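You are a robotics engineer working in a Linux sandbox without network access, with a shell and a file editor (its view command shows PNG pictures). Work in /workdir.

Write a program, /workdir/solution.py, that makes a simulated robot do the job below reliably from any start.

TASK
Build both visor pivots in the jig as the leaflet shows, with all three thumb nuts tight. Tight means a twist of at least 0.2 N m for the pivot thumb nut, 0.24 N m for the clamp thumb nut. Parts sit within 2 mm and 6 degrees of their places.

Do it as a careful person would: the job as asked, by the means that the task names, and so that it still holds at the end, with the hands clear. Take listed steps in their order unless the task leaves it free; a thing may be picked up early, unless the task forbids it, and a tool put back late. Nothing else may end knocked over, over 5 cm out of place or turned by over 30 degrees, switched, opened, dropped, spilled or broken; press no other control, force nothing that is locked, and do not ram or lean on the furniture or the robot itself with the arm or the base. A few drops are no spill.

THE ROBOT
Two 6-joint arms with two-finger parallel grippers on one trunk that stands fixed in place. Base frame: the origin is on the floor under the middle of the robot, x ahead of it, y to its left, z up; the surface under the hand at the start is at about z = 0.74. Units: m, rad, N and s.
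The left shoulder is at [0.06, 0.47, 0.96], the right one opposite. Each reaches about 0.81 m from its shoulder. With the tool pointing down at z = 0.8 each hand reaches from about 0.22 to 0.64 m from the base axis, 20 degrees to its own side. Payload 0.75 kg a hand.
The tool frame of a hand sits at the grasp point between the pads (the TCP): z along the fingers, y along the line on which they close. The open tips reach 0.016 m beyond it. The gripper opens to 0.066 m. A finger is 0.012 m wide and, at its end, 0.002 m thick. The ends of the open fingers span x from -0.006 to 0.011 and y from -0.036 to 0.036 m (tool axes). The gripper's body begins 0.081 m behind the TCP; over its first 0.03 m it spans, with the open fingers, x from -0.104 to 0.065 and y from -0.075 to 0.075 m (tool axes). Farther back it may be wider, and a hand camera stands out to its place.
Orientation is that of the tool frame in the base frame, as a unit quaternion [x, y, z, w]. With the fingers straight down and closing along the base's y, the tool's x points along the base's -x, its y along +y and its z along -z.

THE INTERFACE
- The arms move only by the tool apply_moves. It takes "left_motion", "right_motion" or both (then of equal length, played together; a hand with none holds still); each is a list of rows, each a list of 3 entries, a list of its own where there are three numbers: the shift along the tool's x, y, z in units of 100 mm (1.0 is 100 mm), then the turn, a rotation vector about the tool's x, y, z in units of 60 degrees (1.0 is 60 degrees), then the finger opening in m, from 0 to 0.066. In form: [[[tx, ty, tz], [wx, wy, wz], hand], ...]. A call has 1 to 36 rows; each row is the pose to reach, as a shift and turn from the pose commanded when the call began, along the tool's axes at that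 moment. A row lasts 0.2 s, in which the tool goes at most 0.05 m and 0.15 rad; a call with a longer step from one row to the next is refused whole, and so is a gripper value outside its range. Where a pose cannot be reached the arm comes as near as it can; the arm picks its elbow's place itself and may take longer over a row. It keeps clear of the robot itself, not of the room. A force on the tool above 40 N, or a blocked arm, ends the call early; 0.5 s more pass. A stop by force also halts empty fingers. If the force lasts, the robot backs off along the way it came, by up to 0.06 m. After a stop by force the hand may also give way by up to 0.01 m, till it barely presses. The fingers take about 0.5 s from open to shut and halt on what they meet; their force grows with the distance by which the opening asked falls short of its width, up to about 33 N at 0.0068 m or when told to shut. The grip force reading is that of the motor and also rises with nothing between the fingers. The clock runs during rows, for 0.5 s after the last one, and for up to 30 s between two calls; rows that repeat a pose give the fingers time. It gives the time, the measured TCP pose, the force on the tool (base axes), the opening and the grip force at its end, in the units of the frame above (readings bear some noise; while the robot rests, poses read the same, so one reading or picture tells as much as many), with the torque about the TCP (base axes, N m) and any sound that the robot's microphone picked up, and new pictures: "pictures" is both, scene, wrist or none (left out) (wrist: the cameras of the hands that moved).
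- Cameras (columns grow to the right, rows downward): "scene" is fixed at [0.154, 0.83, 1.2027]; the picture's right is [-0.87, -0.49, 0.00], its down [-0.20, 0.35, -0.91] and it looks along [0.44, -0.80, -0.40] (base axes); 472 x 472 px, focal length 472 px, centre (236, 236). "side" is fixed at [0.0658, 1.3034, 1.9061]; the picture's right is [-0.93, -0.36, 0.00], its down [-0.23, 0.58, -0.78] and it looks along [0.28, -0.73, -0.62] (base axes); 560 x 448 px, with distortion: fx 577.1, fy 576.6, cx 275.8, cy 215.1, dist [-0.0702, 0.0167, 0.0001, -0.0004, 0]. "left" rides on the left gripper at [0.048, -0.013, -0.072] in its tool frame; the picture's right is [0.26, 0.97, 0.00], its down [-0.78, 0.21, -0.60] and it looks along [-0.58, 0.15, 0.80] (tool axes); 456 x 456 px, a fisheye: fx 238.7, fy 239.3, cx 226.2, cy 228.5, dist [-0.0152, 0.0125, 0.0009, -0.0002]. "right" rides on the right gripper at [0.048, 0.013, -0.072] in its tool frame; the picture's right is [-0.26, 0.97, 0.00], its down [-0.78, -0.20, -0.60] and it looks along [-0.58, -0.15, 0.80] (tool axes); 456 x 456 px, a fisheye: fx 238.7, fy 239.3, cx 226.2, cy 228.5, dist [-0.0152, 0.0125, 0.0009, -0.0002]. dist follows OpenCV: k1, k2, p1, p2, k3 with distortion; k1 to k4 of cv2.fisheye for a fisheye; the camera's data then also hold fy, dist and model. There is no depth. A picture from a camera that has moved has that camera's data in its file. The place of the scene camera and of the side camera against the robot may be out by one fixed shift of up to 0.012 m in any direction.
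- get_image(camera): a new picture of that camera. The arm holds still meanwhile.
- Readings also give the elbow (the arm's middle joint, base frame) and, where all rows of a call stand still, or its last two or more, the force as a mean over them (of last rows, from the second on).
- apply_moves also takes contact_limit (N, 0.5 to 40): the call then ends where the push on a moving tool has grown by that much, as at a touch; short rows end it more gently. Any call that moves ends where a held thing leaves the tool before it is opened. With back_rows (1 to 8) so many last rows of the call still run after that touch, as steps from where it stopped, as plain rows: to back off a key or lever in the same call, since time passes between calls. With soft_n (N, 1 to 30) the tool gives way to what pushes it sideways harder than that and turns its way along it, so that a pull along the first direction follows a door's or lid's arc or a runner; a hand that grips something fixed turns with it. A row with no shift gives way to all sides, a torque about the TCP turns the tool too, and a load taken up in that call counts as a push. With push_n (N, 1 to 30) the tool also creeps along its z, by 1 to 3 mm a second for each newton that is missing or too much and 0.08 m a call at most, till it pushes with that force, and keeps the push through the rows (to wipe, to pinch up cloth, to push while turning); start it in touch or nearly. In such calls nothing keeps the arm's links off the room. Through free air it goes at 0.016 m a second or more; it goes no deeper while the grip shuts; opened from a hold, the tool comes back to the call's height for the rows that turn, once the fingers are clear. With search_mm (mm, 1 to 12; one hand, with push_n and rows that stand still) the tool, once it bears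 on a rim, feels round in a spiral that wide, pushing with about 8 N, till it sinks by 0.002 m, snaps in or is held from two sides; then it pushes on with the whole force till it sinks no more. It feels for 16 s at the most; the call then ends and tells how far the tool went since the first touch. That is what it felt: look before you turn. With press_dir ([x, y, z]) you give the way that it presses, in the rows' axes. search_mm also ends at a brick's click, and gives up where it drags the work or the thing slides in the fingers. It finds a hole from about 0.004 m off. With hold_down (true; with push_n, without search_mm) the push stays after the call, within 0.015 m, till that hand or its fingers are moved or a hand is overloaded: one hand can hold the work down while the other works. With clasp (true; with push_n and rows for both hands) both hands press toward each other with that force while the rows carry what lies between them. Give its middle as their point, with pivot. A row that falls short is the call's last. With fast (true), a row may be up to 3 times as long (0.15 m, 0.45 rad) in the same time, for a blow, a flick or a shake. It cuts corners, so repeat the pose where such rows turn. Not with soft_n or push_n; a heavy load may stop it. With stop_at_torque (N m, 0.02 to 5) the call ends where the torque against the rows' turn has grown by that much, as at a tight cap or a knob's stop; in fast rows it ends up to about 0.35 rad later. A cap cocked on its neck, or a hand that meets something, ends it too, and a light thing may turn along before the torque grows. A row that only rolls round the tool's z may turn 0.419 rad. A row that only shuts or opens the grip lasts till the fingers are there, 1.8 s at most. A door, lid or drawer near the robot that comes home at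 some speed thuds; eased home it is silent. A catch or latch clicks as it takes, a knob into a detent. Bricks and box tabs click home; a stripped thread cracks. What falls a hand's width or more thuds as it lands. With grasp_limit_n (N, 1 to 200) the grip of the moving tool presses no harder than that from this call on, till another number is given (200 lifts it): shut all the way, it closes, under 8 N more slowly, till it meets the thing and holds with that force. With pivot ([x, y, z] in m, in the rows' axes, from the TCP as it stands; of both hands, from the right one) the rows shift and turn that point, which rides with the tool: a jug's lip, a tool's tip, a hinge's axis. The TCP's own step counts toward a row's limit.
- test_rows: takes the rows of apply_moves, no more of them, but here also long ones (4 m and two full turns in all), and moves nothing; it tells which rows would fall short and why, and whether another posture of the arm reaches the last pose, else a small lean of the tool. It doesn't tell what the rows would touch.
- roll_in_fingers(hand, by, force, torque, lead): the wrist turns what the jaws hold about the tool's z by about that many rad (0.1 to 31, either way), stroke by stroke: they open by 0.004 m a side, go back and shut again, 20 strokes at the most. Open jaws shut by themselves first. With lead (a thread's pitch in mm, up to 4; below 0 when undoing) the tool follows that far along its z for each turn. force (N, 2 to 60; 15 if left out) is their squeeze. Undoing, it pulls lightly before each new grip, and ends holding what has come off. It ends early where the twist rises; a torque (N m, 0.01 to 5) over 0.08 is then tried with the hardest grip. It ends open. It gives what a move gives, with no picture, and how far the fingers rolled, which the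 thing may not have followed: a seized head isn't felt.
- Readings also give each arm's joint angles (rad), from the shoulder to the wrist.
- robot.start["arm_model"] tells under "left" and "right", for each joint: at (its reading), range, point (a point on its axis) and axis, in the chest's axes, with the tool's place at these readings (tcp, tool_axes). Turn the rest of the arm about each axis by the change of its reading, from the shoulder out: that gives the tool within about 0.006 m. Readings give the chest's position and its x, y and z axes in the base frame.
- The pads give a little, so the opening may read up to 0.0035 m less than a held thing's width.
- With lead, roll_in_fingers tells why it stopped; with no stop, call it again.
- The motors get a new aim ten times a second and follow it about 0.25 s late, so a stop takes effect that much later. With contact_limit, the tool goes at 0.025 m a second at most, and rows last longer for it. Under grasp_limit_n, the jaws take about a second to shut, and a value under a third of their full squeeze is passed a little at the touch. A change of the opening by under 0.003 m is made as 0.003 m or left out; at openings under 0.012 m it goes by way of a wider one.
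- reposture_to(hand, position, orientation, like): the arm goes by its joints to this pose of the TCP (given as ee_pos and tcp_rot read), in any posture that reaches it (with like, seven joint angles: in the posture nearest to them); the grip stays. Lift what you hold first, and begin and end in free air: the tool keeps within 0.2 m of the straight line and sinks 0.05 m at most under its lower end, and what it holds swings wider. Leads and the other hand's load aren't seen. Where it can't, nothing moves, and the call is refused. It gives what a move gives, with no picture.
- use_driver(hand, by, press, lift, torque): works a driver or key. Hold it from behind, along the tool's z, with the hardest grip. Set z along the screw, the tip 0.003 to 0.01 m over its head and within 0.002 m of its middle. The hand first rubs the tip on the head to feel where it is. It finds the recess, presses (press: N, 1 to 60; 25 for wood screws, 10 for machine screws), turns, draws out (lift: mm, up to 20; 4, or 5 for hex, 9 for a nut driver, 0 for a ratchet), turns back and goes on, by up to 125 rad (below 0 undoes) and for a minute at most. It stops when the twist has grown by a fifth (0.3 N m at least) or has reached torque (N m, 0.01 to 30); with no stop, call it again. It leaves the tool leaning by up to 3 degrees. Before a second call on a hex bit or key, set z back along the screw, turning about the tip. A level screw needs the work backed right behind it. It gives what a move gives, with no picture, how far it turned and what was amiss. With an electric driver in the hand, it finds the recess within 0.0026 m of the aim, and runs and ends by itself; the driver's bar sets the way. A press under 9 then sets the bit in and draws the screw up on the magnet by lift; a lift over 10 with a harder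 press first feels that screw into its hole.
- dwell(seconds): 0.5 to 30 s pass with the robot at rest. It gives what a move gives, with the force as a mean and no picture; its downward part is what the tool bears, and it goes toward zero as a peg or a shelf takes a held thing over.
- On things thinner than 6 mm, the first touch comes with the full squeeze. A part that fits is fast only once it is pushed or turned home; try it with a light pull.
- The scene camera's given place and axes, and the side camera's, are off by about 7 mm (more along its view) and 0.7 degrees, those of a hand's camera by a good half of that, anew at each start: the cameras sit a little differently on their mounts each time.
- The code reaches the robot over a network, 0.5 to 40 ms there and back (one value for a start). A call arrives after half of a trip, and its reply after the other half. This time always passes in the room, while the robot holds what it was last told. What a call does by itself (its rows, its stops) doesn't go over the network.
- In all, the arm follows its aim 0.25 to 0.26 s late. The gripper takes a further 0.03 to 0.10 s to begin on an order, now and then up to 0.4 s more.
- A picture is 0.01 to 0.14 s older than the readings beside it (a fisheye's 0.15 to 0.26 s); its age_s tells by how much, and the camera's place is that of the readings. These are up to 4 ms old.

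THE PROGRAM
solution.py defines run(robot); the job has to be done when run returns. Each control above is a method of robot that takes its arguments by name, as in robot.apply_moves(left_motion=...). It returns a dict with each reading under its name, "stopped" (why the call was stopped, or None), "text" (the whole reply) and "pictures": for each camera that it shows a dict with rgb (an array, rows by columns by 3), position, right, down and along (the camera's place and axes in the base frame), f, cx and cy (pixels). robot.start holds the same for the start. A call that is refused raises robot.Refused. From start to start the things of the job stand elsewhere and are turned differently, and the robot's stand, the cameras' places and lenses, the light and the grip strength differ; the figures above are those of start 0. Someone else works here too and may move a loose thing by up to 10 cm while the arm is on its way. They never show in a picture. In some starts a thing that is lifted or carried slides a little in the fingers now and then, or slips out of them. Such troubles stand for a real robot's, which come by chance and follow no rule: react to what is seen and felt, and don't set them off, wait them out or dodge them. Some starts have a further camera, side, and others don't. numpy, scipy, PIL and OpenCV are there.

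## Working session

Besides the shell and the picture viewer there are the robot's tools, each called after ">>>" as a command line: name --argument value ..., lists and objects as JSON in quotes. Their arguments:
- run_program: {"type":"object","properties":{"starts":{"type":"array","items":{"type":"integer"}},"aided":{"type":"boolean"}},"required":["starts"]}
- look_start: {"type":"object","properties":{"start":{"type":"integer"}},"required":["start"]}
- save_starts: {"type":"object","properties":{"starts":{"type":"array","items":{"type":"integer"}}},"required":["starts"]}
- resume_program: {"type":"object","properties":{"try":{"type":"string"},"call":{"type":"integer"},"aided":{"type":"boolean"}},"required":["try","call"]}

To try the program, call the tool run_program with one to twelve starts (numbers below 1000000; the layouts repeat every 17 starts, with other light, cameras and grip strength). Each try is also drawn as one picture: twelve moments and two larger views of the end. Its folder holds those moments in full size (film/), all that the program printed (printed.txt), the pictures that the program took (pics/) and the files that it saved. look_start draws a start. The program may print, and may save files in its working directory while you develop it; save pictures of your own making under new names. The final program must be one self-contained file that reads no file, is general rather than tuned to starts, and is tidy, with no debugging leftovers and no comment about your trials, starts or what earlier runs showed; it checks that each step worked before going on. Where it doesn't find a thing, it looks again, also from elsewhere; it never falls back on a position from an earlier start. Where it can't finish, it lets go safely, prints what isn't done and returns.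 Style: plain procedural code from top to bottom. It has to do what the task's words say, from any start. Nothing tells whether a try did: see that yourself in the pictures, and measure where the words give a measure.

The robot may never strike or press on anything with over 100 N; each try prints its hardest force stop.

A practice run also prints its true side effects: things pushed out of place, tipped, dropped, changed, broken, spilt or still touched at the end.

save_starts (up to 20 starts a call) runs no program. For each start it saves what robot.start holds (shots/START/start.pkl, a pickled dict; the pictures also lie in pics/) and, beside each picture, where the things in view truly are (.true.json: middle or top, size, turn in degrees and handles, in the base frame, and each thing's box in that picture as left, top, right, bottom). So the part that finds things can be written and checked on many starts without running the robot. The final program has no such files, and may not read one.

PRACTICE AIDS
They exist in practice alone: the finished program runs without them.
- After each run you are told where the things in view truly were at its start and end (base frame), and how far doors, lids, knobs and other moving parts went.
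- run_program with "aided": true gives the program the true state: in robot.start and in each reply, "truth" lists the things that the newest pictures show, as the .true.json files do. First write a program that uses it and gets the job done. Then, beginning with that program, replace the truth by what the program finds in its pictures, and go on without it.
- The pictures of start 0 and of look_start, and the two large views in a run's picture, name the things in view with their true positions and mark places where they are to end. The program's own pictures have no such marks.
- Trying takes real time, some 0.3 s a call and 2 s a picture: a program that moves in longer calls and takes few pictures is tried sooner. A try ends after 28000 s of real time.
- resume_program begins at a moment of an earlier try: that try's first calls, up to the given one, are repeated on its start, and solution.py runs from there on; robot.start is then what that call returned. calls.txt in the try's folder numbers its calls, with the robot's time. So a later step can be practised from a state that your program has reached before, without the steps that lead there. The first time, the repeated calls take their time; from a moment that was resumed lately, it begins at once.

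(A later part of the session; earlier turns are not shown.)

```bash
cd /workdir; ls; wc -l src/*.py
```

```text
build.py
pics
runs
shots
solution.py
src
start0
w
    74 src/a_head.py
   348 src/b_arm.py
   342 src/c_cam.py
   236 src/d_find.py
    48 src/dev.py
   144 src/e_part.py
   332 src/f_grip.py
   740 src/g_work.py
  2264 total
```

```bash
cd /workdir; cat src/f_grip.py
```

```text
# ---------------------------------------------------------------- planning grips and resting places

# For each part: where along it the pads take it, how high over its foot the fingertips end, its width there.
GRIPS = dict(plate=(13.5, 3.0, 53.3), clamp=(0, 5.5, 31.5), pawl=(-2, 3.5, 11.8), buffer=(0, 3.2, 12.5),
             catch=(13.5, 3.5, 12.0), wheel=(0, 3.3, 36.5), cover=(4, 2.8, 54.2), nut=(0, 3.5, 25.0))
HOUSING = np.array(list(product((-109, 70), (-80, 80), (-76, -146))))    # the gripper's body and its way in
HOUSING_PLANES = solid(HOUSING)
CELL = 2.5
CORNER = np.array([150, -750])
TAKEN = 99
EASY_REACH = REACH - 24        # so far from the shoulder a hand takes a part from straight above


def use(hand):
    """Gets the other arm out of this hand's way."""
    park(HANDS[hand == 'left'])


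def standing(skip=None):
    """All that stands on the table, as (kind, pose)."""
    jig = state['things']['jig']
    return [('board', state['things'][hand]) for hand in HANDS] + [('jig', jig)] * (skip != 'jig') \
        + [(kind, jig @ T) for kind, T in state['built'] if skip != 'jig'] \
        + [(part['kind'], part['pose']) for part in state['loose'] if part is not skip]


def hand_points(opening):
    """Points on the fingers."""
    blade = FINGER[0].reshape(2, 2, 2, 3)
    blade = np.array([blade[0] + (blade[1] - blade[0]) * k for k in (0, 0.07, 0.2, 0.4, 0.7, 1)])
    points = np.concatenate([(blade[:, 0] + (blade[:, 1] - blade[:, 0]) * k).reshape(-1, 3) for k in (0, 0.5, 1)])
    points = points + [0, opening / 2, 0]
    return np.r_[points, points * [1, -1, 1]]


def room(T, opening, things):
    """How near the hand comes to the table or to these things."""
    points = apply(T, np.r_[hand_points(opening), HOUSING])
    gaps, low = [points[:, 2].min() - TABLE], apply(T, HOUSING)[:, 2].min() < TABLE + 66
    for kind, U in things:
        if low:
            gaps.append(-depth_in(HOUSING_PLANES, apply(inv(T) @ U, SHAPES[kind]['edges'][::3, :3])).max())
        if norm(U[:2, 3] - T[:2, 3]) < 2 * SHAPES[kind]['size'] + 120:
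            bodies = SHAPES[kind]['solids'] if is_over('jig', U[:3, 3]) else [SHAPES[kind]['hull']]
            gaps += [-depth_in(planes, apply(inv(U), points)).max() for planes in bodies]
    return min(gaps)


def grip_on(kind, spin, pitch=0.0, roll=0.0, x=None):
    """The tool's pose in the part's frame, with the part in the middle of the pads."""
    return flat(GRIPS[kind][0] if x is None else x, 0, GRIPS[kind][1] + 2.5, spin) @ DOWN @ turn(y=pitch) \
        @ turn(x=roll) @ shift(-4, 0, 2.5 - TIP)


def spins(kind):
    return np.radians(np.arange(0, 360, 15 if SHAPES[kind].get('round') else 180))


def reachable(hand, T, limit=REACH - 10):
    """Whether the hand gets to a pose and to the place above it, with some turn of the wrist to spare."""
    if any(stretch(hand, U) > limit or not clear_of_trunk(U) for U in (T, T @ shift(z=-30))):
        return False
    q = posture(hand, T)
    return q is not None and abs(q[5]) < HIGHEST[5] - 0.2


def free_opening(T, width, things):
    """The opening with which the hand best gets down to a grip, and the room that it then has."""
    openings = [min(OPEN, width + extra) for extra in (14, 10, 7)]
    return max(((o, min(2.5, room(T, o, things), (o - width) / 2 - 2.5)) for o in openings), key=lambda c: c[1])


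def floor_plan(skip):
    """The height of the free surfaces over the table, and TAKEN elsewhere."""
    plan = np.zeros((260, 600), np.uint8)
    for kind, T in standing(skip):
        outline = cv2.convexHull(cells_of(apply(T, SHAPES[kind]['corners']))[:, ::-1].astype(np.int32))
        cv2.fillConvexPoly(plan, outline, 8 if kind == 'board' else TAKEN)
    return plan


def cells_of(points):
    return np.round((points[..., :2] - CORNER) / CELL).astype(int).clip(0, (259, 599))


def footprint(kind, margin):
    """Points that cover a part's outline, widened by a margin."""
    low, high = SHAPES[kind]['corners'].min(0) - margin, SHAPES[kind]['corners'].max(0) + margin
    xs, ys = (np.linspace(a, b, int((b - a) / 7) + 2) for a, b in zip(low[:2], high[:2]))
    points = np.array([(x, y, 0) for x in xs for y in ys])
    return points[norm(points) < high[0] + 1] if SHAPES[kind].get('round') else points


def distance_to(hands, points):
    """How far points are from the nearest of these hands' shoulders, as seen from above."""
    return np.min([norm((points - arms[hand]['shoulder'])[..., :2]) for hand in hands], 0)


def resting_places(part, takers, reach=EASY_REACH):
    """Poses in which a part would lie flat and free within reach of one of these hands, the best first."""
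    kind, plan, front = part['kind'], floor_plan(part if part['flat'] else None), state['front']
    sides = [state['things'][hand][1, 3] for hand in HANDS]
    grid = np.array([(x, y, 0) for x in np.arange(front + 30, front + 290, 8.0)
                     for y in np.arange(sides[1] - 100, sides[0] + 100, 8.0)])
    grid, places = grid[(distance_to(takers, grid) < reach) & (distance_to(takers, grid) > 290)], []
    cost = norm(grid[:, :2] - middle_of(part)[:2]) + 2 * (TRUNK + 80 - grid[:, 0]).clip(0) \
        + 8 * (distance_to(takers, grid) - EASY_REACH).clip(0)
    for margin, toll in ((24, 0), (15, 300), (9, 900)):
        for yaw in np.radians(np.arange(0, 360, 15)):
            U = turn(z=yaw) @ shift(-GRIPS[kind][0])
            points = grid[:, None] + apply(U, footprint(kind, margin))
            heights = plan[tuple(np.moveaxis(cells_of(points), -1, 0))]
            good = (np.ptp(heights, axis=1) == 0) & (heights[:, 0] < TAKEN) & (points[..., 0].min(1) > front)
            places += [(cost[k] + toll, shift(*grid[k, :2], TABLE + heights[k, 0].item()) @ U)
                       for k in np.flatnonzero(good)]
    return np.array([T for _, T in sorted(places, key=lambda pair: pair[0])[::5]]).reshape(-1, 4, 4)


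def rough_grips(part):
    """All ways to take a part as it lies, the plainest first: (tool in the part's frame, width)."""
    kind, found = part['kind'], []
    x, _, width = GRIPS[kind]
    places, asides = [(spin, x, width, 0) for spin in spins(kind)], (0, 3, -3) if width < 13 else (0,)
    if kind in ('pawl', 'catch'):
        middle, length = SHAPES[kind]['middle'][0], np.ptp(SHAPES[kind]['corners'][:, 0])
        places += [(spin, middle + d, width, 0.1) for spin in spins(kind) for d in (-5, 5)]
        places += [(spin + np.pi / 2, middle, length, 0.5) for spin in spins(kind)]
    if kind in ('plate', 'cover'):
        places += [(spin, other, width, 0.2) for spin in spins(kind) for other in (-8, 26, 42)]
    for spin, x, width, cost in places:
        for pitch in np.radians(np.arange(-135, 225, 7.5)):
            for roll in [0] + [k * 3 / width for k in (-1, 1)]:
                G = grip_on(kind, spin, pitch, roll, x)
                lean = tilt_of(part['pose'] @ G @ DOWN)
                if lean < 0.9:
                    total = cost + lean + tilt_of(G @ DOWN) + abs(roll) * width / 8
                    found += [(total + abs(d) / 15, G @ shift(d), width) for d in asides]
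    return [(G, width) for _, G, width in sorted(found, key=lambda c: c[0])]


def plan_move(part, side):
    """A way to take a part and lay it down flat: where a hand can take it for fitting, else nearer to that hand,
    else anywhere. Gives (hand, grip, opening, tool at the end), or None."""
    things, grips, takers = standing(part), rough_grips(part), fitters(part['kind'], side)
    nearest = sorted(HANDS, key=lambda h: norm(middle_of(part) - arms[h]['shoulder']))
    nearer = min(distance_to(takers, middle_of(part)) - 30, REACH + 90)
    for choice, (hands, reach) in enumerate(((takers, EASY_REACH), (takers, nearer), (nearest[:1], EASY_REACH))):
        goals = resting_places(part, hands, reach)
        suits = lru_cache(None)(lambda k: choice > 0 or plan_fitting(part, side, goals[k]) is not None)
        for needed in (2.0, 0.7) if len(goals) else ():
            for hand in nearest:
                for G, width in grips:
                    if stretch(hand, part['pose'] @ G) > REACH - 10:
                        continue
                    opening, gap = free_opening(part['pose'] @ G, width, things)
                    if gap < needed:
                        G = G @ shift(z=-1.5)
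                        opening, gap = free_opening(part['pose'] @ G, width, things)
                    if gap < needed or not reachable(hand, part['pose'] @ G):
                        continue
                    end = way_down(hand, goals @ righted(part['kind'], G), opening, things, suits)
                    if end is not None:
                        return hand, G, opening, end
    return None


def way_down(hand, ends, opening, things, suits=lambda k: True):
    """An early one of these poses of the tool that the hand reaches with room to let go, or None."""
    far = norm((ends @ [0, 0, -WRIST, 1])[:, :3] - arms[hand]['shoulder'])
    early = np.flatnonzero((far < REACH - 20) & (far > 300))[:40]
    good = (k for k in early if suits(k) and reachable(hand, ends[k]) and room(ends[k], opening, things) > 1)
    return next((ends[k] for k in good), None)


def righted(kind, G):
    """The tool's pose to a resting place when it sets a part down as upright as the hand's lean allows."""
    lean, pad = tilt_of(G @ DOWN), apply(G, [4, 0, TIP - 2.5])
    axis = unit(np.cross(G[:3, 2], [0, 0, -1]))
    U = shift(*pad) @ turn(*axis * max(0, lean - 0.8)) @ shift(*-pad)
    tips = apply(U @ G, hand_points(15))[:, 2].min()
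    return shift(z=max(1 - lowest(kind, U), 2.2 - tips)) @ U @ G


def plan_drag(part, hand):
    """A way to draw a part toward the shoulder with shut fingers behind it: (poses of the tool, shift), or None."""
    middle, things, found = middle_of(part), standing(part), []
    points, inward = apply(part['pose'], SHAPES[part['kind']]['edges'][:, :3]), arms[hand]['shoulder'] - middle
    for slant, height in product(np.arange(-1, 1.1, 0.2), (2.5, 10.5)):
        U = flat(*middle[:2], TABLE + height, np.arctan2(inward[1], inward[0]) + slant)
        along, aside, up = apply(inv(U), points).T
        path = [within_reach(hand, U @ flat(along[abs(aside) < 12].min() + x, 0, TIP, np.pi) @ DOWN, REACH - 14)
                for x in range(-22, 51, 12)]
        if up[abs(aside) < 12].max() > 3 and all(reachable(hand, T, REACH) and room(T, 0, things) > 1 for T in path):
            rub = max(depth_in(SHAPES[kind]['hull'], apply(inv(T), points + U[:3, 0] * d)).max()
                      for kind, T in things for d in (20, 40, 60))
            found.append((max(rub, 0) + 3 * abs(slant) + height / 2, path, 57 * U[:3, 0]))
    return min(found, key=lambda c: c[0])[1:] if found else None


# ---------------------------------------------------------------- taking and laying down

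def settle_at(hand, goal, tolerance=1.2):
    """Moves to a pose, and again while it has come to rest off it with nothing in its way.
    Tells whether it has got there; if not, it draws back."""
    for k in range(4):
        free = move(hand, goal, pace=14, rest=1)
        gap = pose_gap(goal, tool(hand))[:3]
        note('   again ' if k else '   arrive', gap, 'Fz', push_of(hand))  #D
        if not free or abs(gap).max() < tolerance or gap[2] < -4 and push_of(hand) > 6.5:
            break
    if norm(gap) > tolerance + 3:
        draw_back(hand)
    return norm(gap) <= tolerance + 3


def in_hand(hand, view, slack=1.0):
    """Fits the held part to a view of the fingers, also where it may have slid in them. Gives the fit's score."""
    hold, view = arms[hand]['holds'], dict(prepare(view), q=None)
    kind, expected = hold['kind'], hold['pose']
    spread = np.array([2, 1, 0.5, 0.01, 0.03, 0.02]) * slack
    if SHAPES[kind].get('round'):
        expected = expected @ turn(z=-yaw_of(DOWN @ expected))
        spread[5] = 0.001
    starts = [expected, slide(kind, [expected], view, 12)[0][1]]
    result = max((fit(kind, T, [view], spread, prior=expected) for T in starts), key=lambda r: r['score'])
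    if result['score'] < hold['score'] - 0.15:
        pads = shift(4, 0, TIP - 2.5)
        starts = [shift(z=z) @ pads @ turn(y=a) @ inv(pads) @ expected for z in (-3, 0, 3, 6) for a in (-0.15, 0, 0.15)]
        slid = max((fit(kind, T, [view], spread * [1, 1, 2, 1, 2, 1]) for _, T in slide(kind, starts, view, 16)[:6]),
                   key=lambda r: r['score'])
        note('   SLID', unstep(inv(expected) @ slid['pose']) * [1, 1, 1, 1e3, 1e3, 1e3], slid['score'], result['score'])  #D
        result = slid if slid['score'] > result['score'] + 0.1 else result
    note('   in hand', kind, unstep(inv(expected) @ result['pose']) * [1, 1, 1, 1e3, 1e3, 1e3],  #D
         round(result['score'], 2), round(result['seen'], 2), 'gap %.1f' % gap_of(hand))  #D
    hold.update(pose=result['pose'], score=max(hold['score'], result['score']))
    return result['score']


def take(hand, part, G, opening):
    """Picks a part up with the grip G. Tells whether the hand has it."""
    kind = part['kind']
    use(hand)
    arms[hand]['opening'] = opening
    travel(hand, part['pose'] @ G @ shift(z=-30))
    renew_command(hand)
    view, swing = in_colour(kind, take_view(hand)), 0.001 if SHAPES[kind].get('round') else 0.05
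    start = slide(kind, [part['pose']], view, 16)[0][1]
    level, free = (fit_in_colour(kind, start, [view], [4, 4, z, tilt, tilt, swing], reaches=(3, 3, 2, 2, 1.5))
                   for z, tilt in ((0.1, 0.002), (2, 0.015)))
    result = free if free['score'] > level['score'] + 0.12 else level
    keep('hover', view, kind=kind, pose=result['pose'])  #D
    note('take', hand, kind, unstep(inv(part['pose']) @ result['pose']) * [1, 1, 1, 1e3, 1e3, 1e3],  #D
         round(result['score'], 2))  #D
    if result['score'] < 0.42 or norm((result['pose'] - part['pose'])[:3, 3]) > 7:
        return False
    part['pose'] = result['pose']
    if not settle_at(hand, part['pose'] @ G):
        return False
    set_fingers(hand, 0, pictures='wrist', grasp_limit_n=200)
    held = inv(tool(hand)) @ shift(z=1.1) @ part['pose']       # the pads lift a part a little as they shut
    held[1, 3] -= apply(held, [apply(G, [4, 0, TIP - 2.5])[0], 0, 5])[1]
    view = take_view(hand)
    arms[hand]['holds'] = dict(kind=kind, pose=held, gap=gap_of(hand), score=0)
    state['loose'] = [other for other in state['loose'] if other is not part]
    gripped = gap_of(hand) > 4 and in_hand(hand, view) > 0.23
    keep('closed', view, kind=kind, held=arms[hand]['holds']['pose'])  #D
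    if gripped:
        draw_back(hand)
    else:
        let_go(hand, opening)
    return gripped


def let_go(hand, opening):
    """Opens the fingers and draws them back from what they held."""
    if arms[hand]['holds']:
        release(hand)
    set_fingers(hand, min(OPEN, opening))
    draw_back(hand)


def put_down(hand, end, opening):
    travel(hand, end @ shift(z=-30))
    move(hand, end, pace=14, rest=1)
    let_go(hand, opening)


def draw_near(part):
    """Draws a part toward the nearer shoulder."""
    hand = nearer_hand(middle_of(part))
    plan = plan_drag(part, hand)
    if plan is None:
        raise Trouble('there is no way to take the %s' % part['kind'])
    path, d = plan
    note('drag', hand, part['kind'], show(path[0] @ DOWN), d)  #D
    use(hand)
    set_fingers(hand, 0, grasp_limit_n=200)
    travel(hand, path[0] @ shift(z=-30))
    if not settle_at(hand, path[0], 2):
        return
    move(hand, *path[1:], pace=8, rest=1)
    note('   dragged', pose_gap(path[-1], tool(hand))[:3])  #D
    move(hand, shift(*d[:2] / -8, 3) @ tool(hand))
    draw_back(hand)
    part['pose'] = shift(*d) @ part['pose']


def lay_aside(part, side):
    """Lays a part down flat and free, on its way to this side of the jig. With no grip on it, draws it nearer."""
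    plan = plan_move(part, side)
    if plan is None:
        return draw_near(part)
    hand, G, opening, end = plan
    note('lay aside', hand, part['kind'], 'grip', show(G @ DOWN), 'to', show(end @ DOWN))  #D
    if take(hand, part, G, opening):
        put_down(hand, end, opening)


def free_hand(hand):
    """After a mishap: lays down what the hand holds, or lets go where it is, and lifts it clear."""
    hold = arms[hand]['holds']
    if hold:
        draw_back(hand)
        part, opening = dict(kind=hold['kind'], pose=tool(hand) @ hold['pose'], flat=True), min(OPEN, hold['gap'] + 10)
        end = way_down(hand, resting_places(part, [hand]) @ righted(hold['kind'], inv(hold['pose'])), opening, standing())
        if end is None:
            raise Trouble('there is no room to lay down the %s' % hold['kind'])
        put_down(hand, end, opening)
    elif tool(hand)[2, 3] < CLEAR - 40:
        let_go(hand, gap_of(hand) + 9)
```

```bash
cd /workdir; sed -n 1,400p src/g_work.py
```

```text
# ---------------------------------------------------------------- the jig and what goes on it

# For each part: its place on the back plate (plate and clamp nut: on the jig), the direction from which the pads
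# close on it there (None: any), and the pins that it meets on its way down, each as the part's height over its
# place when it meets the pin, the place of the hole along the part, and how freely the arm may shake then.
PLACES = dict(plate=((54, 0, DECK), 0, [(6.0, 0, 1)]),
              clamp=((0, 0, 27), None, [(15.5, 0, 1)]),
              pawl=((47, 16, 8, -0.04), 0, [(8.0, 0, 1)]),
              buffer=((32, 2, 8), np.pi / 2, [(8.0, 0, 1)]),
              catch=((30, -16, 8), 0, [(8.0, 10, 1)]),
              wheel=((0, 0, 8), 0, [(29.0, 0, 1), (9.5, 0, 0.8)]),
              cover=((0, 0, 18), 0, [(19.0, 0, 1), (6.0, 56, 0.5)]),
              nut=((0, 0, 26), None, [(11.0, 0, 1)]))
TWISTS = dict(clamp=0.24, nut=0.2)       # N m, at least
SIGHT_ERRORS = dict(plate=0.8, cover=0.5, wheel=0.3)      # so much too near the camera these parts seem in the hand
STEPS = [(kind, side) for kind, sides in zip(PLACES, [(0, 1), (0,)] + [(1, 0), (0, 1)] * 3) for side in sides]


def place_of(kind, side):
    """A part's pose on the jig."""
    under = np.eye(4) if kind in ('plate', 'clamp') else shift(*PLACES['plate'][0])
    return turn(z=side * np.pi) @ under @ flat(*PLACES[kind][0])


def is_built(kind, side):
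    return any(other == kind and (T[0, 3] < 0) == side for other, T in state['built'])


def steps_left():
    return [job for job in STEPS if not is_built(*job)]


def fitting_point(kind, side):
    return apply(place_of(kind, side), [GRIPS[kind][0], 0, 0])


def fitters(kind, side):
    """The hands that reach a part's place from straight above."""
    point = apply(state['things']['jig'], fitting_point(kind, side))
    return [hand for hand in HANDS if norm((point - arms[hand]['shoulder'])[:2]) < REACH - 17]


def see_work(view, radius=14):
    """Fits the jig, with what is built on it, to a view; the pivot under the hand counts most.
    Tells whether it was there."""
    hold, jig = arms[view['hand']]['holds'], state['things']['jig']
    others = [(hold['kind'], view_tool(view) @ hold['pose'])] if hold else []
    under = (inv(jig) @ view_tool(view))[0, 3]
    SHAPES['work'] = joined([('jig', np.eye(4), 0.3 if len(state['built']) > 1 else 1)] + [
        (kind, T, 0.3 if kind == 'clamp' else 1 if T[0, 3] * under > -1000 else 0.05) for kind, T in state['built']])
    jig, spread = flat(*jig[:2, 3], TABLE, yaw_of(jig)), [5, 5, 2, 0.01, 0.01, 0.05]
    starts = [jig @ turn(z=a) for a in np.arange(-(radius // 10), radius // 10 + 1) * 0.02]
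    start = slide('work', starts, view, radius, others, blur=1 + radius / 20)[0][1]
    starts = [jig] + [start @ shift(*d) for d in ((0, 0), (2.5, 0), (-2.5, 0), (0, 2), (0, -2))]
    result = max((fit('work', T, [view], spread, others, reaches=(3, 2)) for T in starts), key=lambda r: r['score'])
    level = flat(*result['pose'][:2, 3], TABLE, yaw_of(result['pose']))
    result = fit('work', result['pose'], [view], spread, others, level, reaches=(2, 1.5, 1.5))
    note('   work', unstep(inv(state['things']['jig']) @ result['pose']) * [1, 1, 1, 1e3, 1e3, 1e3],  #D
         round(result['score'], 2), round(result['seen'], 2))  #D
    if result['score'] > 0.35:
        state['things']['jig'] = result['pose']
    return result['score'] > 0.35


def overview(hand, x, y, lean):
    arms[hand]['opening'] = OPEN
    return look_from(hand, within_reach(hand, shift(x, y, 915) @ turn(y=-lean) @ DOWN))


def find_jig(views):
    """Finds the jig again in views from high up, wherever it has been pushed, and then from close by."""
    before = state['things']['jig']
    yaws = yaw_of(before) + np.radians(np.arange(-87, 88, 3))
    for jig in (best_place('jig', fixture_map(views), yaws, -0.7, before[:2, 3], 160), before):
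        state['things']['jig'], middle = jig, apply(jig, [0, 0, DECK])
        hand = views[-1]['hand']
        view = look_from(hand, viewpoint(hand, middle, 110, 0, 0))
        keep('drawn', view)  #D
        note('jig at', show(jig))  #D
        if see_work(view, 30):
            return
    raise Trouble('the jig is not to be found')


# ---------------------------------------------------------------- bringing the jig within reach

# The jig's moves are planned on a grid of stands, each a place on the table (x + iy) and a yaw.
STAND_STEP = np.array([6.0, 6.0, 0.3])
STAND_GRID = (57, 81, 9)
OWN_STAND = (46, 40, 4)
PUSHED_AT, SWINGS_ABOUT = 105.0, -70.0       # along the jig


def as_complex(points):
    return points[..., 0] + 1j * points[..., 1]


def look_up(image, places):
    return image[tuple(cells_of(np.c_[places.real, places.imag]).T)]


def cost_of_stands(at, yaw, spare):
    """How awkward the work would be with the jig standing so; endless where some place on it is out of reach."""
    points = at + np.exp(1j * yaw) * as_complex(np.array([[fitting_point(*job)] for job in STEPS]))
    left, right = (abs(points - as_complex(arms[hand]['shoulder'])) + spare for hand in HANDS)
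    from_right = np.array([(side != (np.sin(yaw) < 0)) | (kind == 'clamp') for kind, side in STEPS])
    passed_over = (np.where(from_right, right, left) > REACH - 15).sum(0)
    inside = at.real - 130 * abs(np.cos(yaw)) - 50 * abs(np.sin(yaw)) - state['front'] - spare
    in_reach = (np.minimum(left, right).max(0) < REACH - 19) & (points.real.min(0) > TRUNK + 46 + spare)
    return np.where(in_reach & (inside > -10), 25 * passed_over + 4 * (4 - inside).clip(0), np.inf)


def tolls_of(at, yaw, own):
    """What it costs to pass through each stand: little over the bare table, much where loose parts lie."""
    plan, covered = floor_plan('jig'), np.zeros((2, len(at)))
    plan[:cells_of(np.array([state['front'] - 15, 0]))[0]] = 8
    for angle in np.unique(yaw):
        outline = apply(turn(z=angle), np.c_[box(-133, 133, -53, 53), np.zeros(4)])[:, 1::-1] / CELL + 60
        under = cv2.fillConvexPoly(np.zeros((121, 121), np.float32), np.round(outline).astype(np.int32), 1)
        for row, height in zip(covered, (8, TAKEN)):
            row[yaw == angle] = look_up(cv2.filter2D(np.float32(plan == height), -1, under), at[yaw == angle])
    barred, parts = covered
    return np.where(barred < barred[own] + 0.5, 180 * (parts > 0.5) + 6 * (barred > 0.5), np.inf)


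def moves_from(at, yaw, own):
    """Each pull and push: what it is from the jig's own stand, and for all stands where it leads and what it costs.
    An arm is strong enough for these only near the line to its shoulder."""
    def index(places, yaws):
        steps = np.c_[places.real - at[0].real, places.imag - at[0].imag, yaws - yaw[0]] / STAND_STEP
        return np.ravel_multi_index(tuple(steps.round().astype(int).T), STAND_GRID, 'clip').astype(np.int32)

    toll, crowded = tolls_of(at, yaw, own), cv2.dilate(floor_plan('jig'), np.ones((15, 15))) > 0
    for hand, way, slant in product(HANDS, (1, -1), (0, 0.24, -0.24)):
        line = as_complex(arms[hand]['shoulder']) - at
        along, cost = way * line / abs(line) * np.exp(1j * slant), 90.0
        for length in range(6, 181, 6):
            to, far = index(at + along * length, yaw), np.maximum(abs(line), abs(line - along * length))
            cost = cost + toll[to] + 3.5 - way + 5 * abs(slant) + np.where(far < REACH + 105, far > REACH + 40, np.inf)
            if length == 18 or length > 18 and length % 12 == 0:
                d = along[own] * length
                yield (pull_jig, hand, np.array([d.real, d.imag, 0])), to, np.float32(cost)
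    for hand, end, sense in product(HANDS, (1, -1), (1, -1)):
        pivot, lever = at + SWINGS_ABOUT * end * np.exp(1j * yaw), end * (PUSHED_AT - SWINGS_ABOUT - 65j * sense)
        cost = np.where(look_up(crowded, pivot + lever * np.exp(1j * yaw)), np.inf, 150)
        for angle in sense * STAND_STEP[2] * np.arange(4):
            heading = np.exp(1j * (yaw + angle))
            to = index(pivot - SWINGS_ABOUT * end * heading, yaw + angle)
            line = pivot + lever * heading - as_complex(arms[hand]['shoulder'])
            across, beyond = abs(np.cos(np.angle(line / heading))), (abs(line) - REACH + 14).clip(0)
            cost = cost + np.where((across < 0.8) & (beyond < 100), 15 * across + beyond / 5 + 4 * toll[to], np.inf)
            if angle:
                yield (push_jig, hand, end, angle), to, np.float32(cost)


def next_move():
    """The first move on the cheapest way to a good stand, as an action and its arguments; None if the jig has one."""
    jig, own = state['things']['jig'], np.ravel_multi_index(OWN_STAND, STAND_GRID)
    steps = (np.indices(STAND_GRID).reshape(3, -1).T - OWN_STAND) * STAND_STEP
    at, yaw = as_complex(jig[:2, 3] + steps[:, :2]), yaw_of(jig) + steps[:, 2]
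    moves, value = list(moves_from(at, yaw, own)), np.float32(cost_of_stands(at, yaw, 10 * steps.any(1)))
    stay = value[own]
    for _ in range(5):
        for _, to, cost in moves:
            value = np.minimum(value, cost + value[to])
    note('plan', value[own], stay, show(jig), 'front', state['front'])  #D
    if value[own] == np.inf:
        raise Trouble('there is no room to bring the jig within reach')
    return min(moves, key=lambda m: m[2][own] + value[m[1][own]])[0] if value[own] < stay else None


def swung(end, angle):
    """The jig's pose when a push from the side at one end (1 or -1) has swung it by this angle."""
    return state['things']['jig'] @ shift(SWINGS_ABOUT * end) @ turn(z=angle) @ shift(-SWINGS_ABOUT * end)


def push_path(hand, end, angle):
    """The poses with which shut fingers come up to the jig's side, swing it and leave it."""
    toward = np.sign(end * angle)
    for way, face in ((1, 11), (-1, 5)):
        touch = flat(PUSHED_AT * end, -toward * (50 + face), 6 + TIP, -way * toward * np.pi / 2) @ DOWN
        stages = [(0, 12)] + [(k, 0) for k in np.linspace(0, 1.05, 7)] + [(1.05, 14)]
        path = [within_reach(hand, swung(end, angle * k) @ touch @ shift(-way * back), REACH - 14) for k, back in stages]
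        if all(reachable(hand, T, REACH) for T in path):
            return path
    raise Trouble('the %s hand cannot swing the jig' % hand)


def look_at_jig(hand, goal):
    view = look_from(hand, goal)
    keep('stud', view)  #D
    if not see_work(view, 25):
        raise Trouble('the jig is not where it was')


def push_jig(hand, end, angle):
    """Swings the jig by pushing one end of it aside."""
    use(hand)
    arms[hand]['opening'] = OPEN
    look_at_jig(hand, raised(hand, push_path(hand, end, angle)[0], TABLE + 80))
    set_fingers(hand, 0, grasp_limit_n=200)
    path = push_path(hand, end, angle)
    note('push', hand, end, angle, show(path[0] @ DOWN), show(path[-2] @ DOWN))  #D
    if not settle_at(hand, path[0], 2.5):
        return
    move(hand, path[1], pace=8)
    move(hand, *path[2:-1], pace=6, force=13 * unit((path[1] - path[0])[:3, 3]) + [0, 0, 3])
    note('   pushed', pose_gap(path[-2], tool(hand))[:3], np.array(state['reply'][hand + '_ft_force']))  #D
    move(hand, shift(*(path[-1] - path[-2])[:2, 3], 4) @ tool(hand))
    draw_back(hand)
    state['things']['jig'] = swung(end, angle)


def pull_jig(hand, d):
    """Takes the jig by its middle stud, or the nut on it, with one pad behind it, and slides it by d."""
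    use(hand)
    stud = apply(state['things']['jig'], [0, 0, 32])
    out = unit((stud - arms[hand]['shoulder']) * [1, 1, 0])
    line = d * np.sign(d @ out)
    for lean in np.arange(0, 1.0, 0.04):
        G = turn(z=np.arctan2(line[1], line[0])) @ turn(y=-lean) @ turn(z=np.pi / 2) @ DOWN @ shift(-4, 0, 5 - TIP)
        if all(reachable(hand, shift(*stud + d * k) @ G, REACH - 12) for k in (0, 1)):
            break
    arms[hand]['opening'] = opening = 28 + 20 * (len(state['built']) > 2)
    look_at_jig(hand, shift(*stud) @ G @ shift(z=-45))
    stud = apply(state['things']['jig'], [0, 0, 30 + 5 * lean + (5 + 8 * lean) * bool(state['built'])])
    note('pull', hand, stud, d, lean)  #D
    if not settle_at(hand, shift(*stud) @ G, 2.5):
        return
    set_fingers(hand, 0, grasp_limit_n=200)
    start = tool(hand)
    for _ in range(5):
        if gap_of(hand) < 3 or move(hand, shift(*d) @ start, pace=4, rest=1, force=15 * unit(d) + [0, 0, 9]):
            break
    bear(hand, [tool(hand)], None)
    note('   pulled', (tool(hand) - start)[:3, 3], gap_of(hand))  #D
    state['things']['jig'] = shift(*(tool(hand) - start)[:2, 3]) @ state['things']['jig']
    let_go(hand, opening)


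def place_jig():
    """Pulls and swings the jig till the hands reach all places on it from straight above."""
    for _ in range(10):
        best = next_move()
        if best is None:
            return
        action, hand, *arguments = best
        action(hand, *arguments)
        x, y = state['things']['jig'][:2, 3]
        find_jig([overview(hand, x - 30 - 40 * k, y + 50 * k, 0) for k in (-1, 1)])
    if not all(fitters(*job) for job in STEPS):
        raise Trouble('the jig does not come within reach')


# ---------------------------------------------------------------- fitting parts

def plan_fitting(part, side, pose):
    """A grip with which a hand can both take a part that lies flat at this pose and fit it.
    Gives (hand, grip, opening, the grip's direction on the jig), or None."""
    kind, things, found = part['kind'], standing(part), []
    closing = PLACES[kind][1]
    for hand in fitters(kind, side):
        for spin in spins(kind):
            G = grip_on(kind, spin)
            opening, gap = free_opening(pose @ G, GRIPS[kind][2], things)
            if gap < 2 or not reachable(hand, pose @ G):
                continue
            ways = spins(kind)[::3] if closing is None else [closing, closing + np.pi]
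            for way in ways if SHAPES[kind].get('round') else [spin]:
                end = state['things']['jig'] @ place_of(kind, side) @ grip_on(kind, way)
                if reachable(hand, end, REACH - 6):
                    cost = sum(abs(posture(hand, T)[5]) for T in (pose @ G, end)) - gap * 4
                    found.append((cost, hand, G, opening, way))
    return min(found, key=lambda c: c[0])[1:] if found else None


def aim(hand, kind, side, way, offset):
    """The tool's pose that holds the part at this offset from its place."""
    held = arms[hand]['holds']['pose']
    goal = state['things']['jig'] @ place_of(kind, side) @ offset
    if SHAPES[kind].get('round'):
        goal = goal @ turn(z=way - yaw_of(inv(held) @ DOWN))
    return goal @ inv(held)


def error_of(hand, kind, side):
    """The held part's pose to its place."""
    return inv(state['things']['jig'] @ place_of(kind, side)) @ tool(hand) @ arms[hand]['holds']['pose']


def see_both(hand):
    """Finds the held part and the work in a picture."""
    view, hold = take_view(hand), arms[hand]['holds']
    found = in_hand(hand, view, 2) > 0.35, see_work(view)
    keep('over', view, kind=hold['kind'], held=hold['pose'], jig=state['things']['jig'], built=list(state['built']))  #D
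    if not all(found):
        raise Trouble('the %s is not where it should be' % ('jig' if found[0] else hold['kind']))
    if tilt_of(DOWN @ hold['pose']) > 0.25:
        raise Trouble('the %s has tipped in the fingers' % hold['kind'])


def caught(hand):
    """Nudges the held part sideways and back. Tells whether a stud has kept it from following."""
    bear(hand, [tool(hand)], None)
    q, before = command_of(hand), tool(hand)[:2, 3]
    aside = q + np.eye(6)[0] * 8 / norm(before - arms[hand]['shoulder'][:2])
    play(hand, [(q + aside) / 2, aside, aside])
    moved = norm(tool(hand)[:2, 3] - before)
    note('     nudge', round(moved, 1), np.array(state['reply'][hand + '_ft_force']))  #D
    play(hand, [q, q])
    return moved < 3.5


def find_pin(hand, kind, side, way, level, hole, vigour):
    """Sets the held part down on a pin, each time where the hole is then most likely to meet it, till it sinks.
    A hole far along the part is met by swinging the part about the pin that it is on already."""
    def miss():
        return apply(error_of(hand, kind, side), [hole, 0, 0]) - [hole, 0, level]

    def borne():
        return push_of(hand) > 5.5

    line, swings = np.arange(-3.6, 3.61, 0.2), hole > 30
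    spots, untried, stops = np.stack(np.meshgrid(line * (not swings), line), -1), np.ones((len(line),) * 2), []
    eye = inv(state['things']['jig'] @ place_of(kind, side)) @ tool(hand) @ arms[hand]['mount']
    toward, aside = np.moveaxis(spots @ turn(z=np.arctan2(eye[1, 3], eye[0, 3]))[:2, :2], -1, 0)
    arms[hand]['landings'], sunk = 1, -2.2 if kind == 'nut' else -3.3
    for _ in range(6 if swings else 13):
        # A picture is least sure along its line of sight; the height at which the part stops shows that error.
        likely = 0 if swings else SIGHT_ERRORS.get(kind, 0) + 0.45 * np.clip(np.median(stops or [0]), -3, 3)
        chance = np.exp(-((toward - likely) / 1.2) ** 2 - (aside / 0.65) ** 2) + 0.04 * np.exp(-norm(spots / 2.5) ** 2)
        x, y = spots.reshape(-1, 2)[cv2.GaussianBlur(chance * untried, (0, 0), 2.5).argmax()]
        goal = aim(hand, kind, side, way, flat(0, 0, level, y / hole) if swings else shift(x, y, level))
        tolerance = 1.5 if level > 25 else 0.6 + 0.6 * swings
        poise(hand, goal, 3, vigour, tolerance, apply(arms[hand]['holds']['pose'], [hole, 0, 0]))
        sink(hand, max(2, miss()[2] + 4.3))
        note('     sunk', miss(), 'Fz', state['reply'][hand + '_ft_force'][2])  #D
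        if miss()[2] > -3.3 and (miss()[2] < -1 or push_of(hand) < 4.7):
            sink(hand, 3)
        if swings and miss()[2] > sunk:
            sweep = np.array([2, 3, 4, 4, 2, 0, -2, -3, -4, -4, -2, 0, 0]) / 100
            play(hand, [command_of(hand) + np.eye(6)[5] * angle for angle in sweep])
            note('     swept', miss(), 'Fz', push_of(hand))  #D
        see_both(hand)
        if -4.5 < miss()[2] < -1.5 and (miss()[2] < sunk) == borne() and (kind not in TWISTS or not borne()):
            sink(hand, 3)
            see_both(hand)
        note('   peck', level, np.array([x, y]), miss(), unstep(error_of(hand, kind, side))[3:] * 1e3,  #D
             'F', np.array(state['reply'][hand + '_ft_force']), arms[hand]['landing'] * 1e3)  #D
        untried *= 1 - 0.85 * np.exp(-(norm(spots - miss()[:2] * [not swings, 1]) / 0.8) ** 4)
        stops = (stops + [miss()[2]])[:3]
        if miss()[2] < sunk and (caught(hand) if kind in TWISTS else miss()[2] < -4.5 or not borne()):
            return
    raise Trouble('the %s does not go onto its pin' % kind)


def fit_part(hand, kind, side, way):
    """Carries the held part to its place and pushes it home, or as far as its thread. Gives its height then."""
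    pins = PLACES[kind][2]
    travel(hand, aim(hand, kind, side, way, shift(z=pins[0][0] + 11)))
    renew_command(hand)
    see_both(hand)
    note('   hover', unstep(error_of(hand, kind, side)) * [1, 1, 1, 1e3, 1e3, 1e3])  #D
    for k, pin in enumerate(pins):
        if k:
            press_down(hand, error_of(hand, kind, side)[2, 3] - pin[0] - 4, 0)
        find_pin(hand, kind, side, way, *pin)
    press_down(hand, error_of(hand, kind, side)[2, 3] - 5 * (kind in TWISTS), 3)
    note('   home', unstep(error_of(hand, kind, side)) * [1, 1, 1, 1e3, 1e3, 1e3],  #D
         'F', np.array(state['reply'][hand + '_ft_force']))  #D
    *aside, height = error_of(hand, kind, side)[:3, 3]
    if norm(aside) > 3.2 or (height > pins[0][0] - 1.7 if kind in TWISTS else height > 3.2 and push_of(hand) > 9):
        raise Trouble('the %s does not go down on its pin' % kind)
    bear(hand, [tool(hand)], None)
    arms[hand]['holds'] = None
    return height


def on_its_pin(kind, side, view, height=0.0):
    """Fits a part that should sit this high over its place. Gives its pose to the place, or None."""
    jig = state['things']['jig']
    place, others = jig @ place_of(kind, side), [(other, jig @ T) for other, T in state['built']]
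    spread = [0.4, 0.4, 3, 0.02, 0.02, 0.001 if SHAPES[kind].get('round') else 0.1]
    starts = [place @ flat(0, 0, height + z, yaw) for z in (0, 2.5, -2 if height else 6)
              for yaw in ((0, 0.1, -0.1, 0.2, 0.33) if kind == 'pawl' else (0,))]
    others = [other for other in others if norm(other[1][:3, 3] - place[:3, 3]) > 1]
    view = in_colour(kind, view)
    result = max((fit_in_colour(kind, T, [view], spread, others=others) for T in starts), key=lambda r: r['score'])
    keep('placed', view, kind=kind, pose=result['pose'], jig=jig, built=list(state['built']))  #D
    note('   placed', kind, unstep(inv(place) @ result['pose']) * [1, 1, 1, 1e3, 1e3, 1e3], round(result['score'], 2))  #D
    return inv(place) @ result['pose'] if result['score'] > (0.55 if kind in ('pawl', 'buffer') else 0.44) else None


def sits(kind, seen):
    """Whether a part, as seen on its pin, is all the way down. A picture tells the height of a small one less well."""
    return seen is not None and seen[2, 3] < (2.5 if SHAPES[kind]['size'] > 25 else 5)
```

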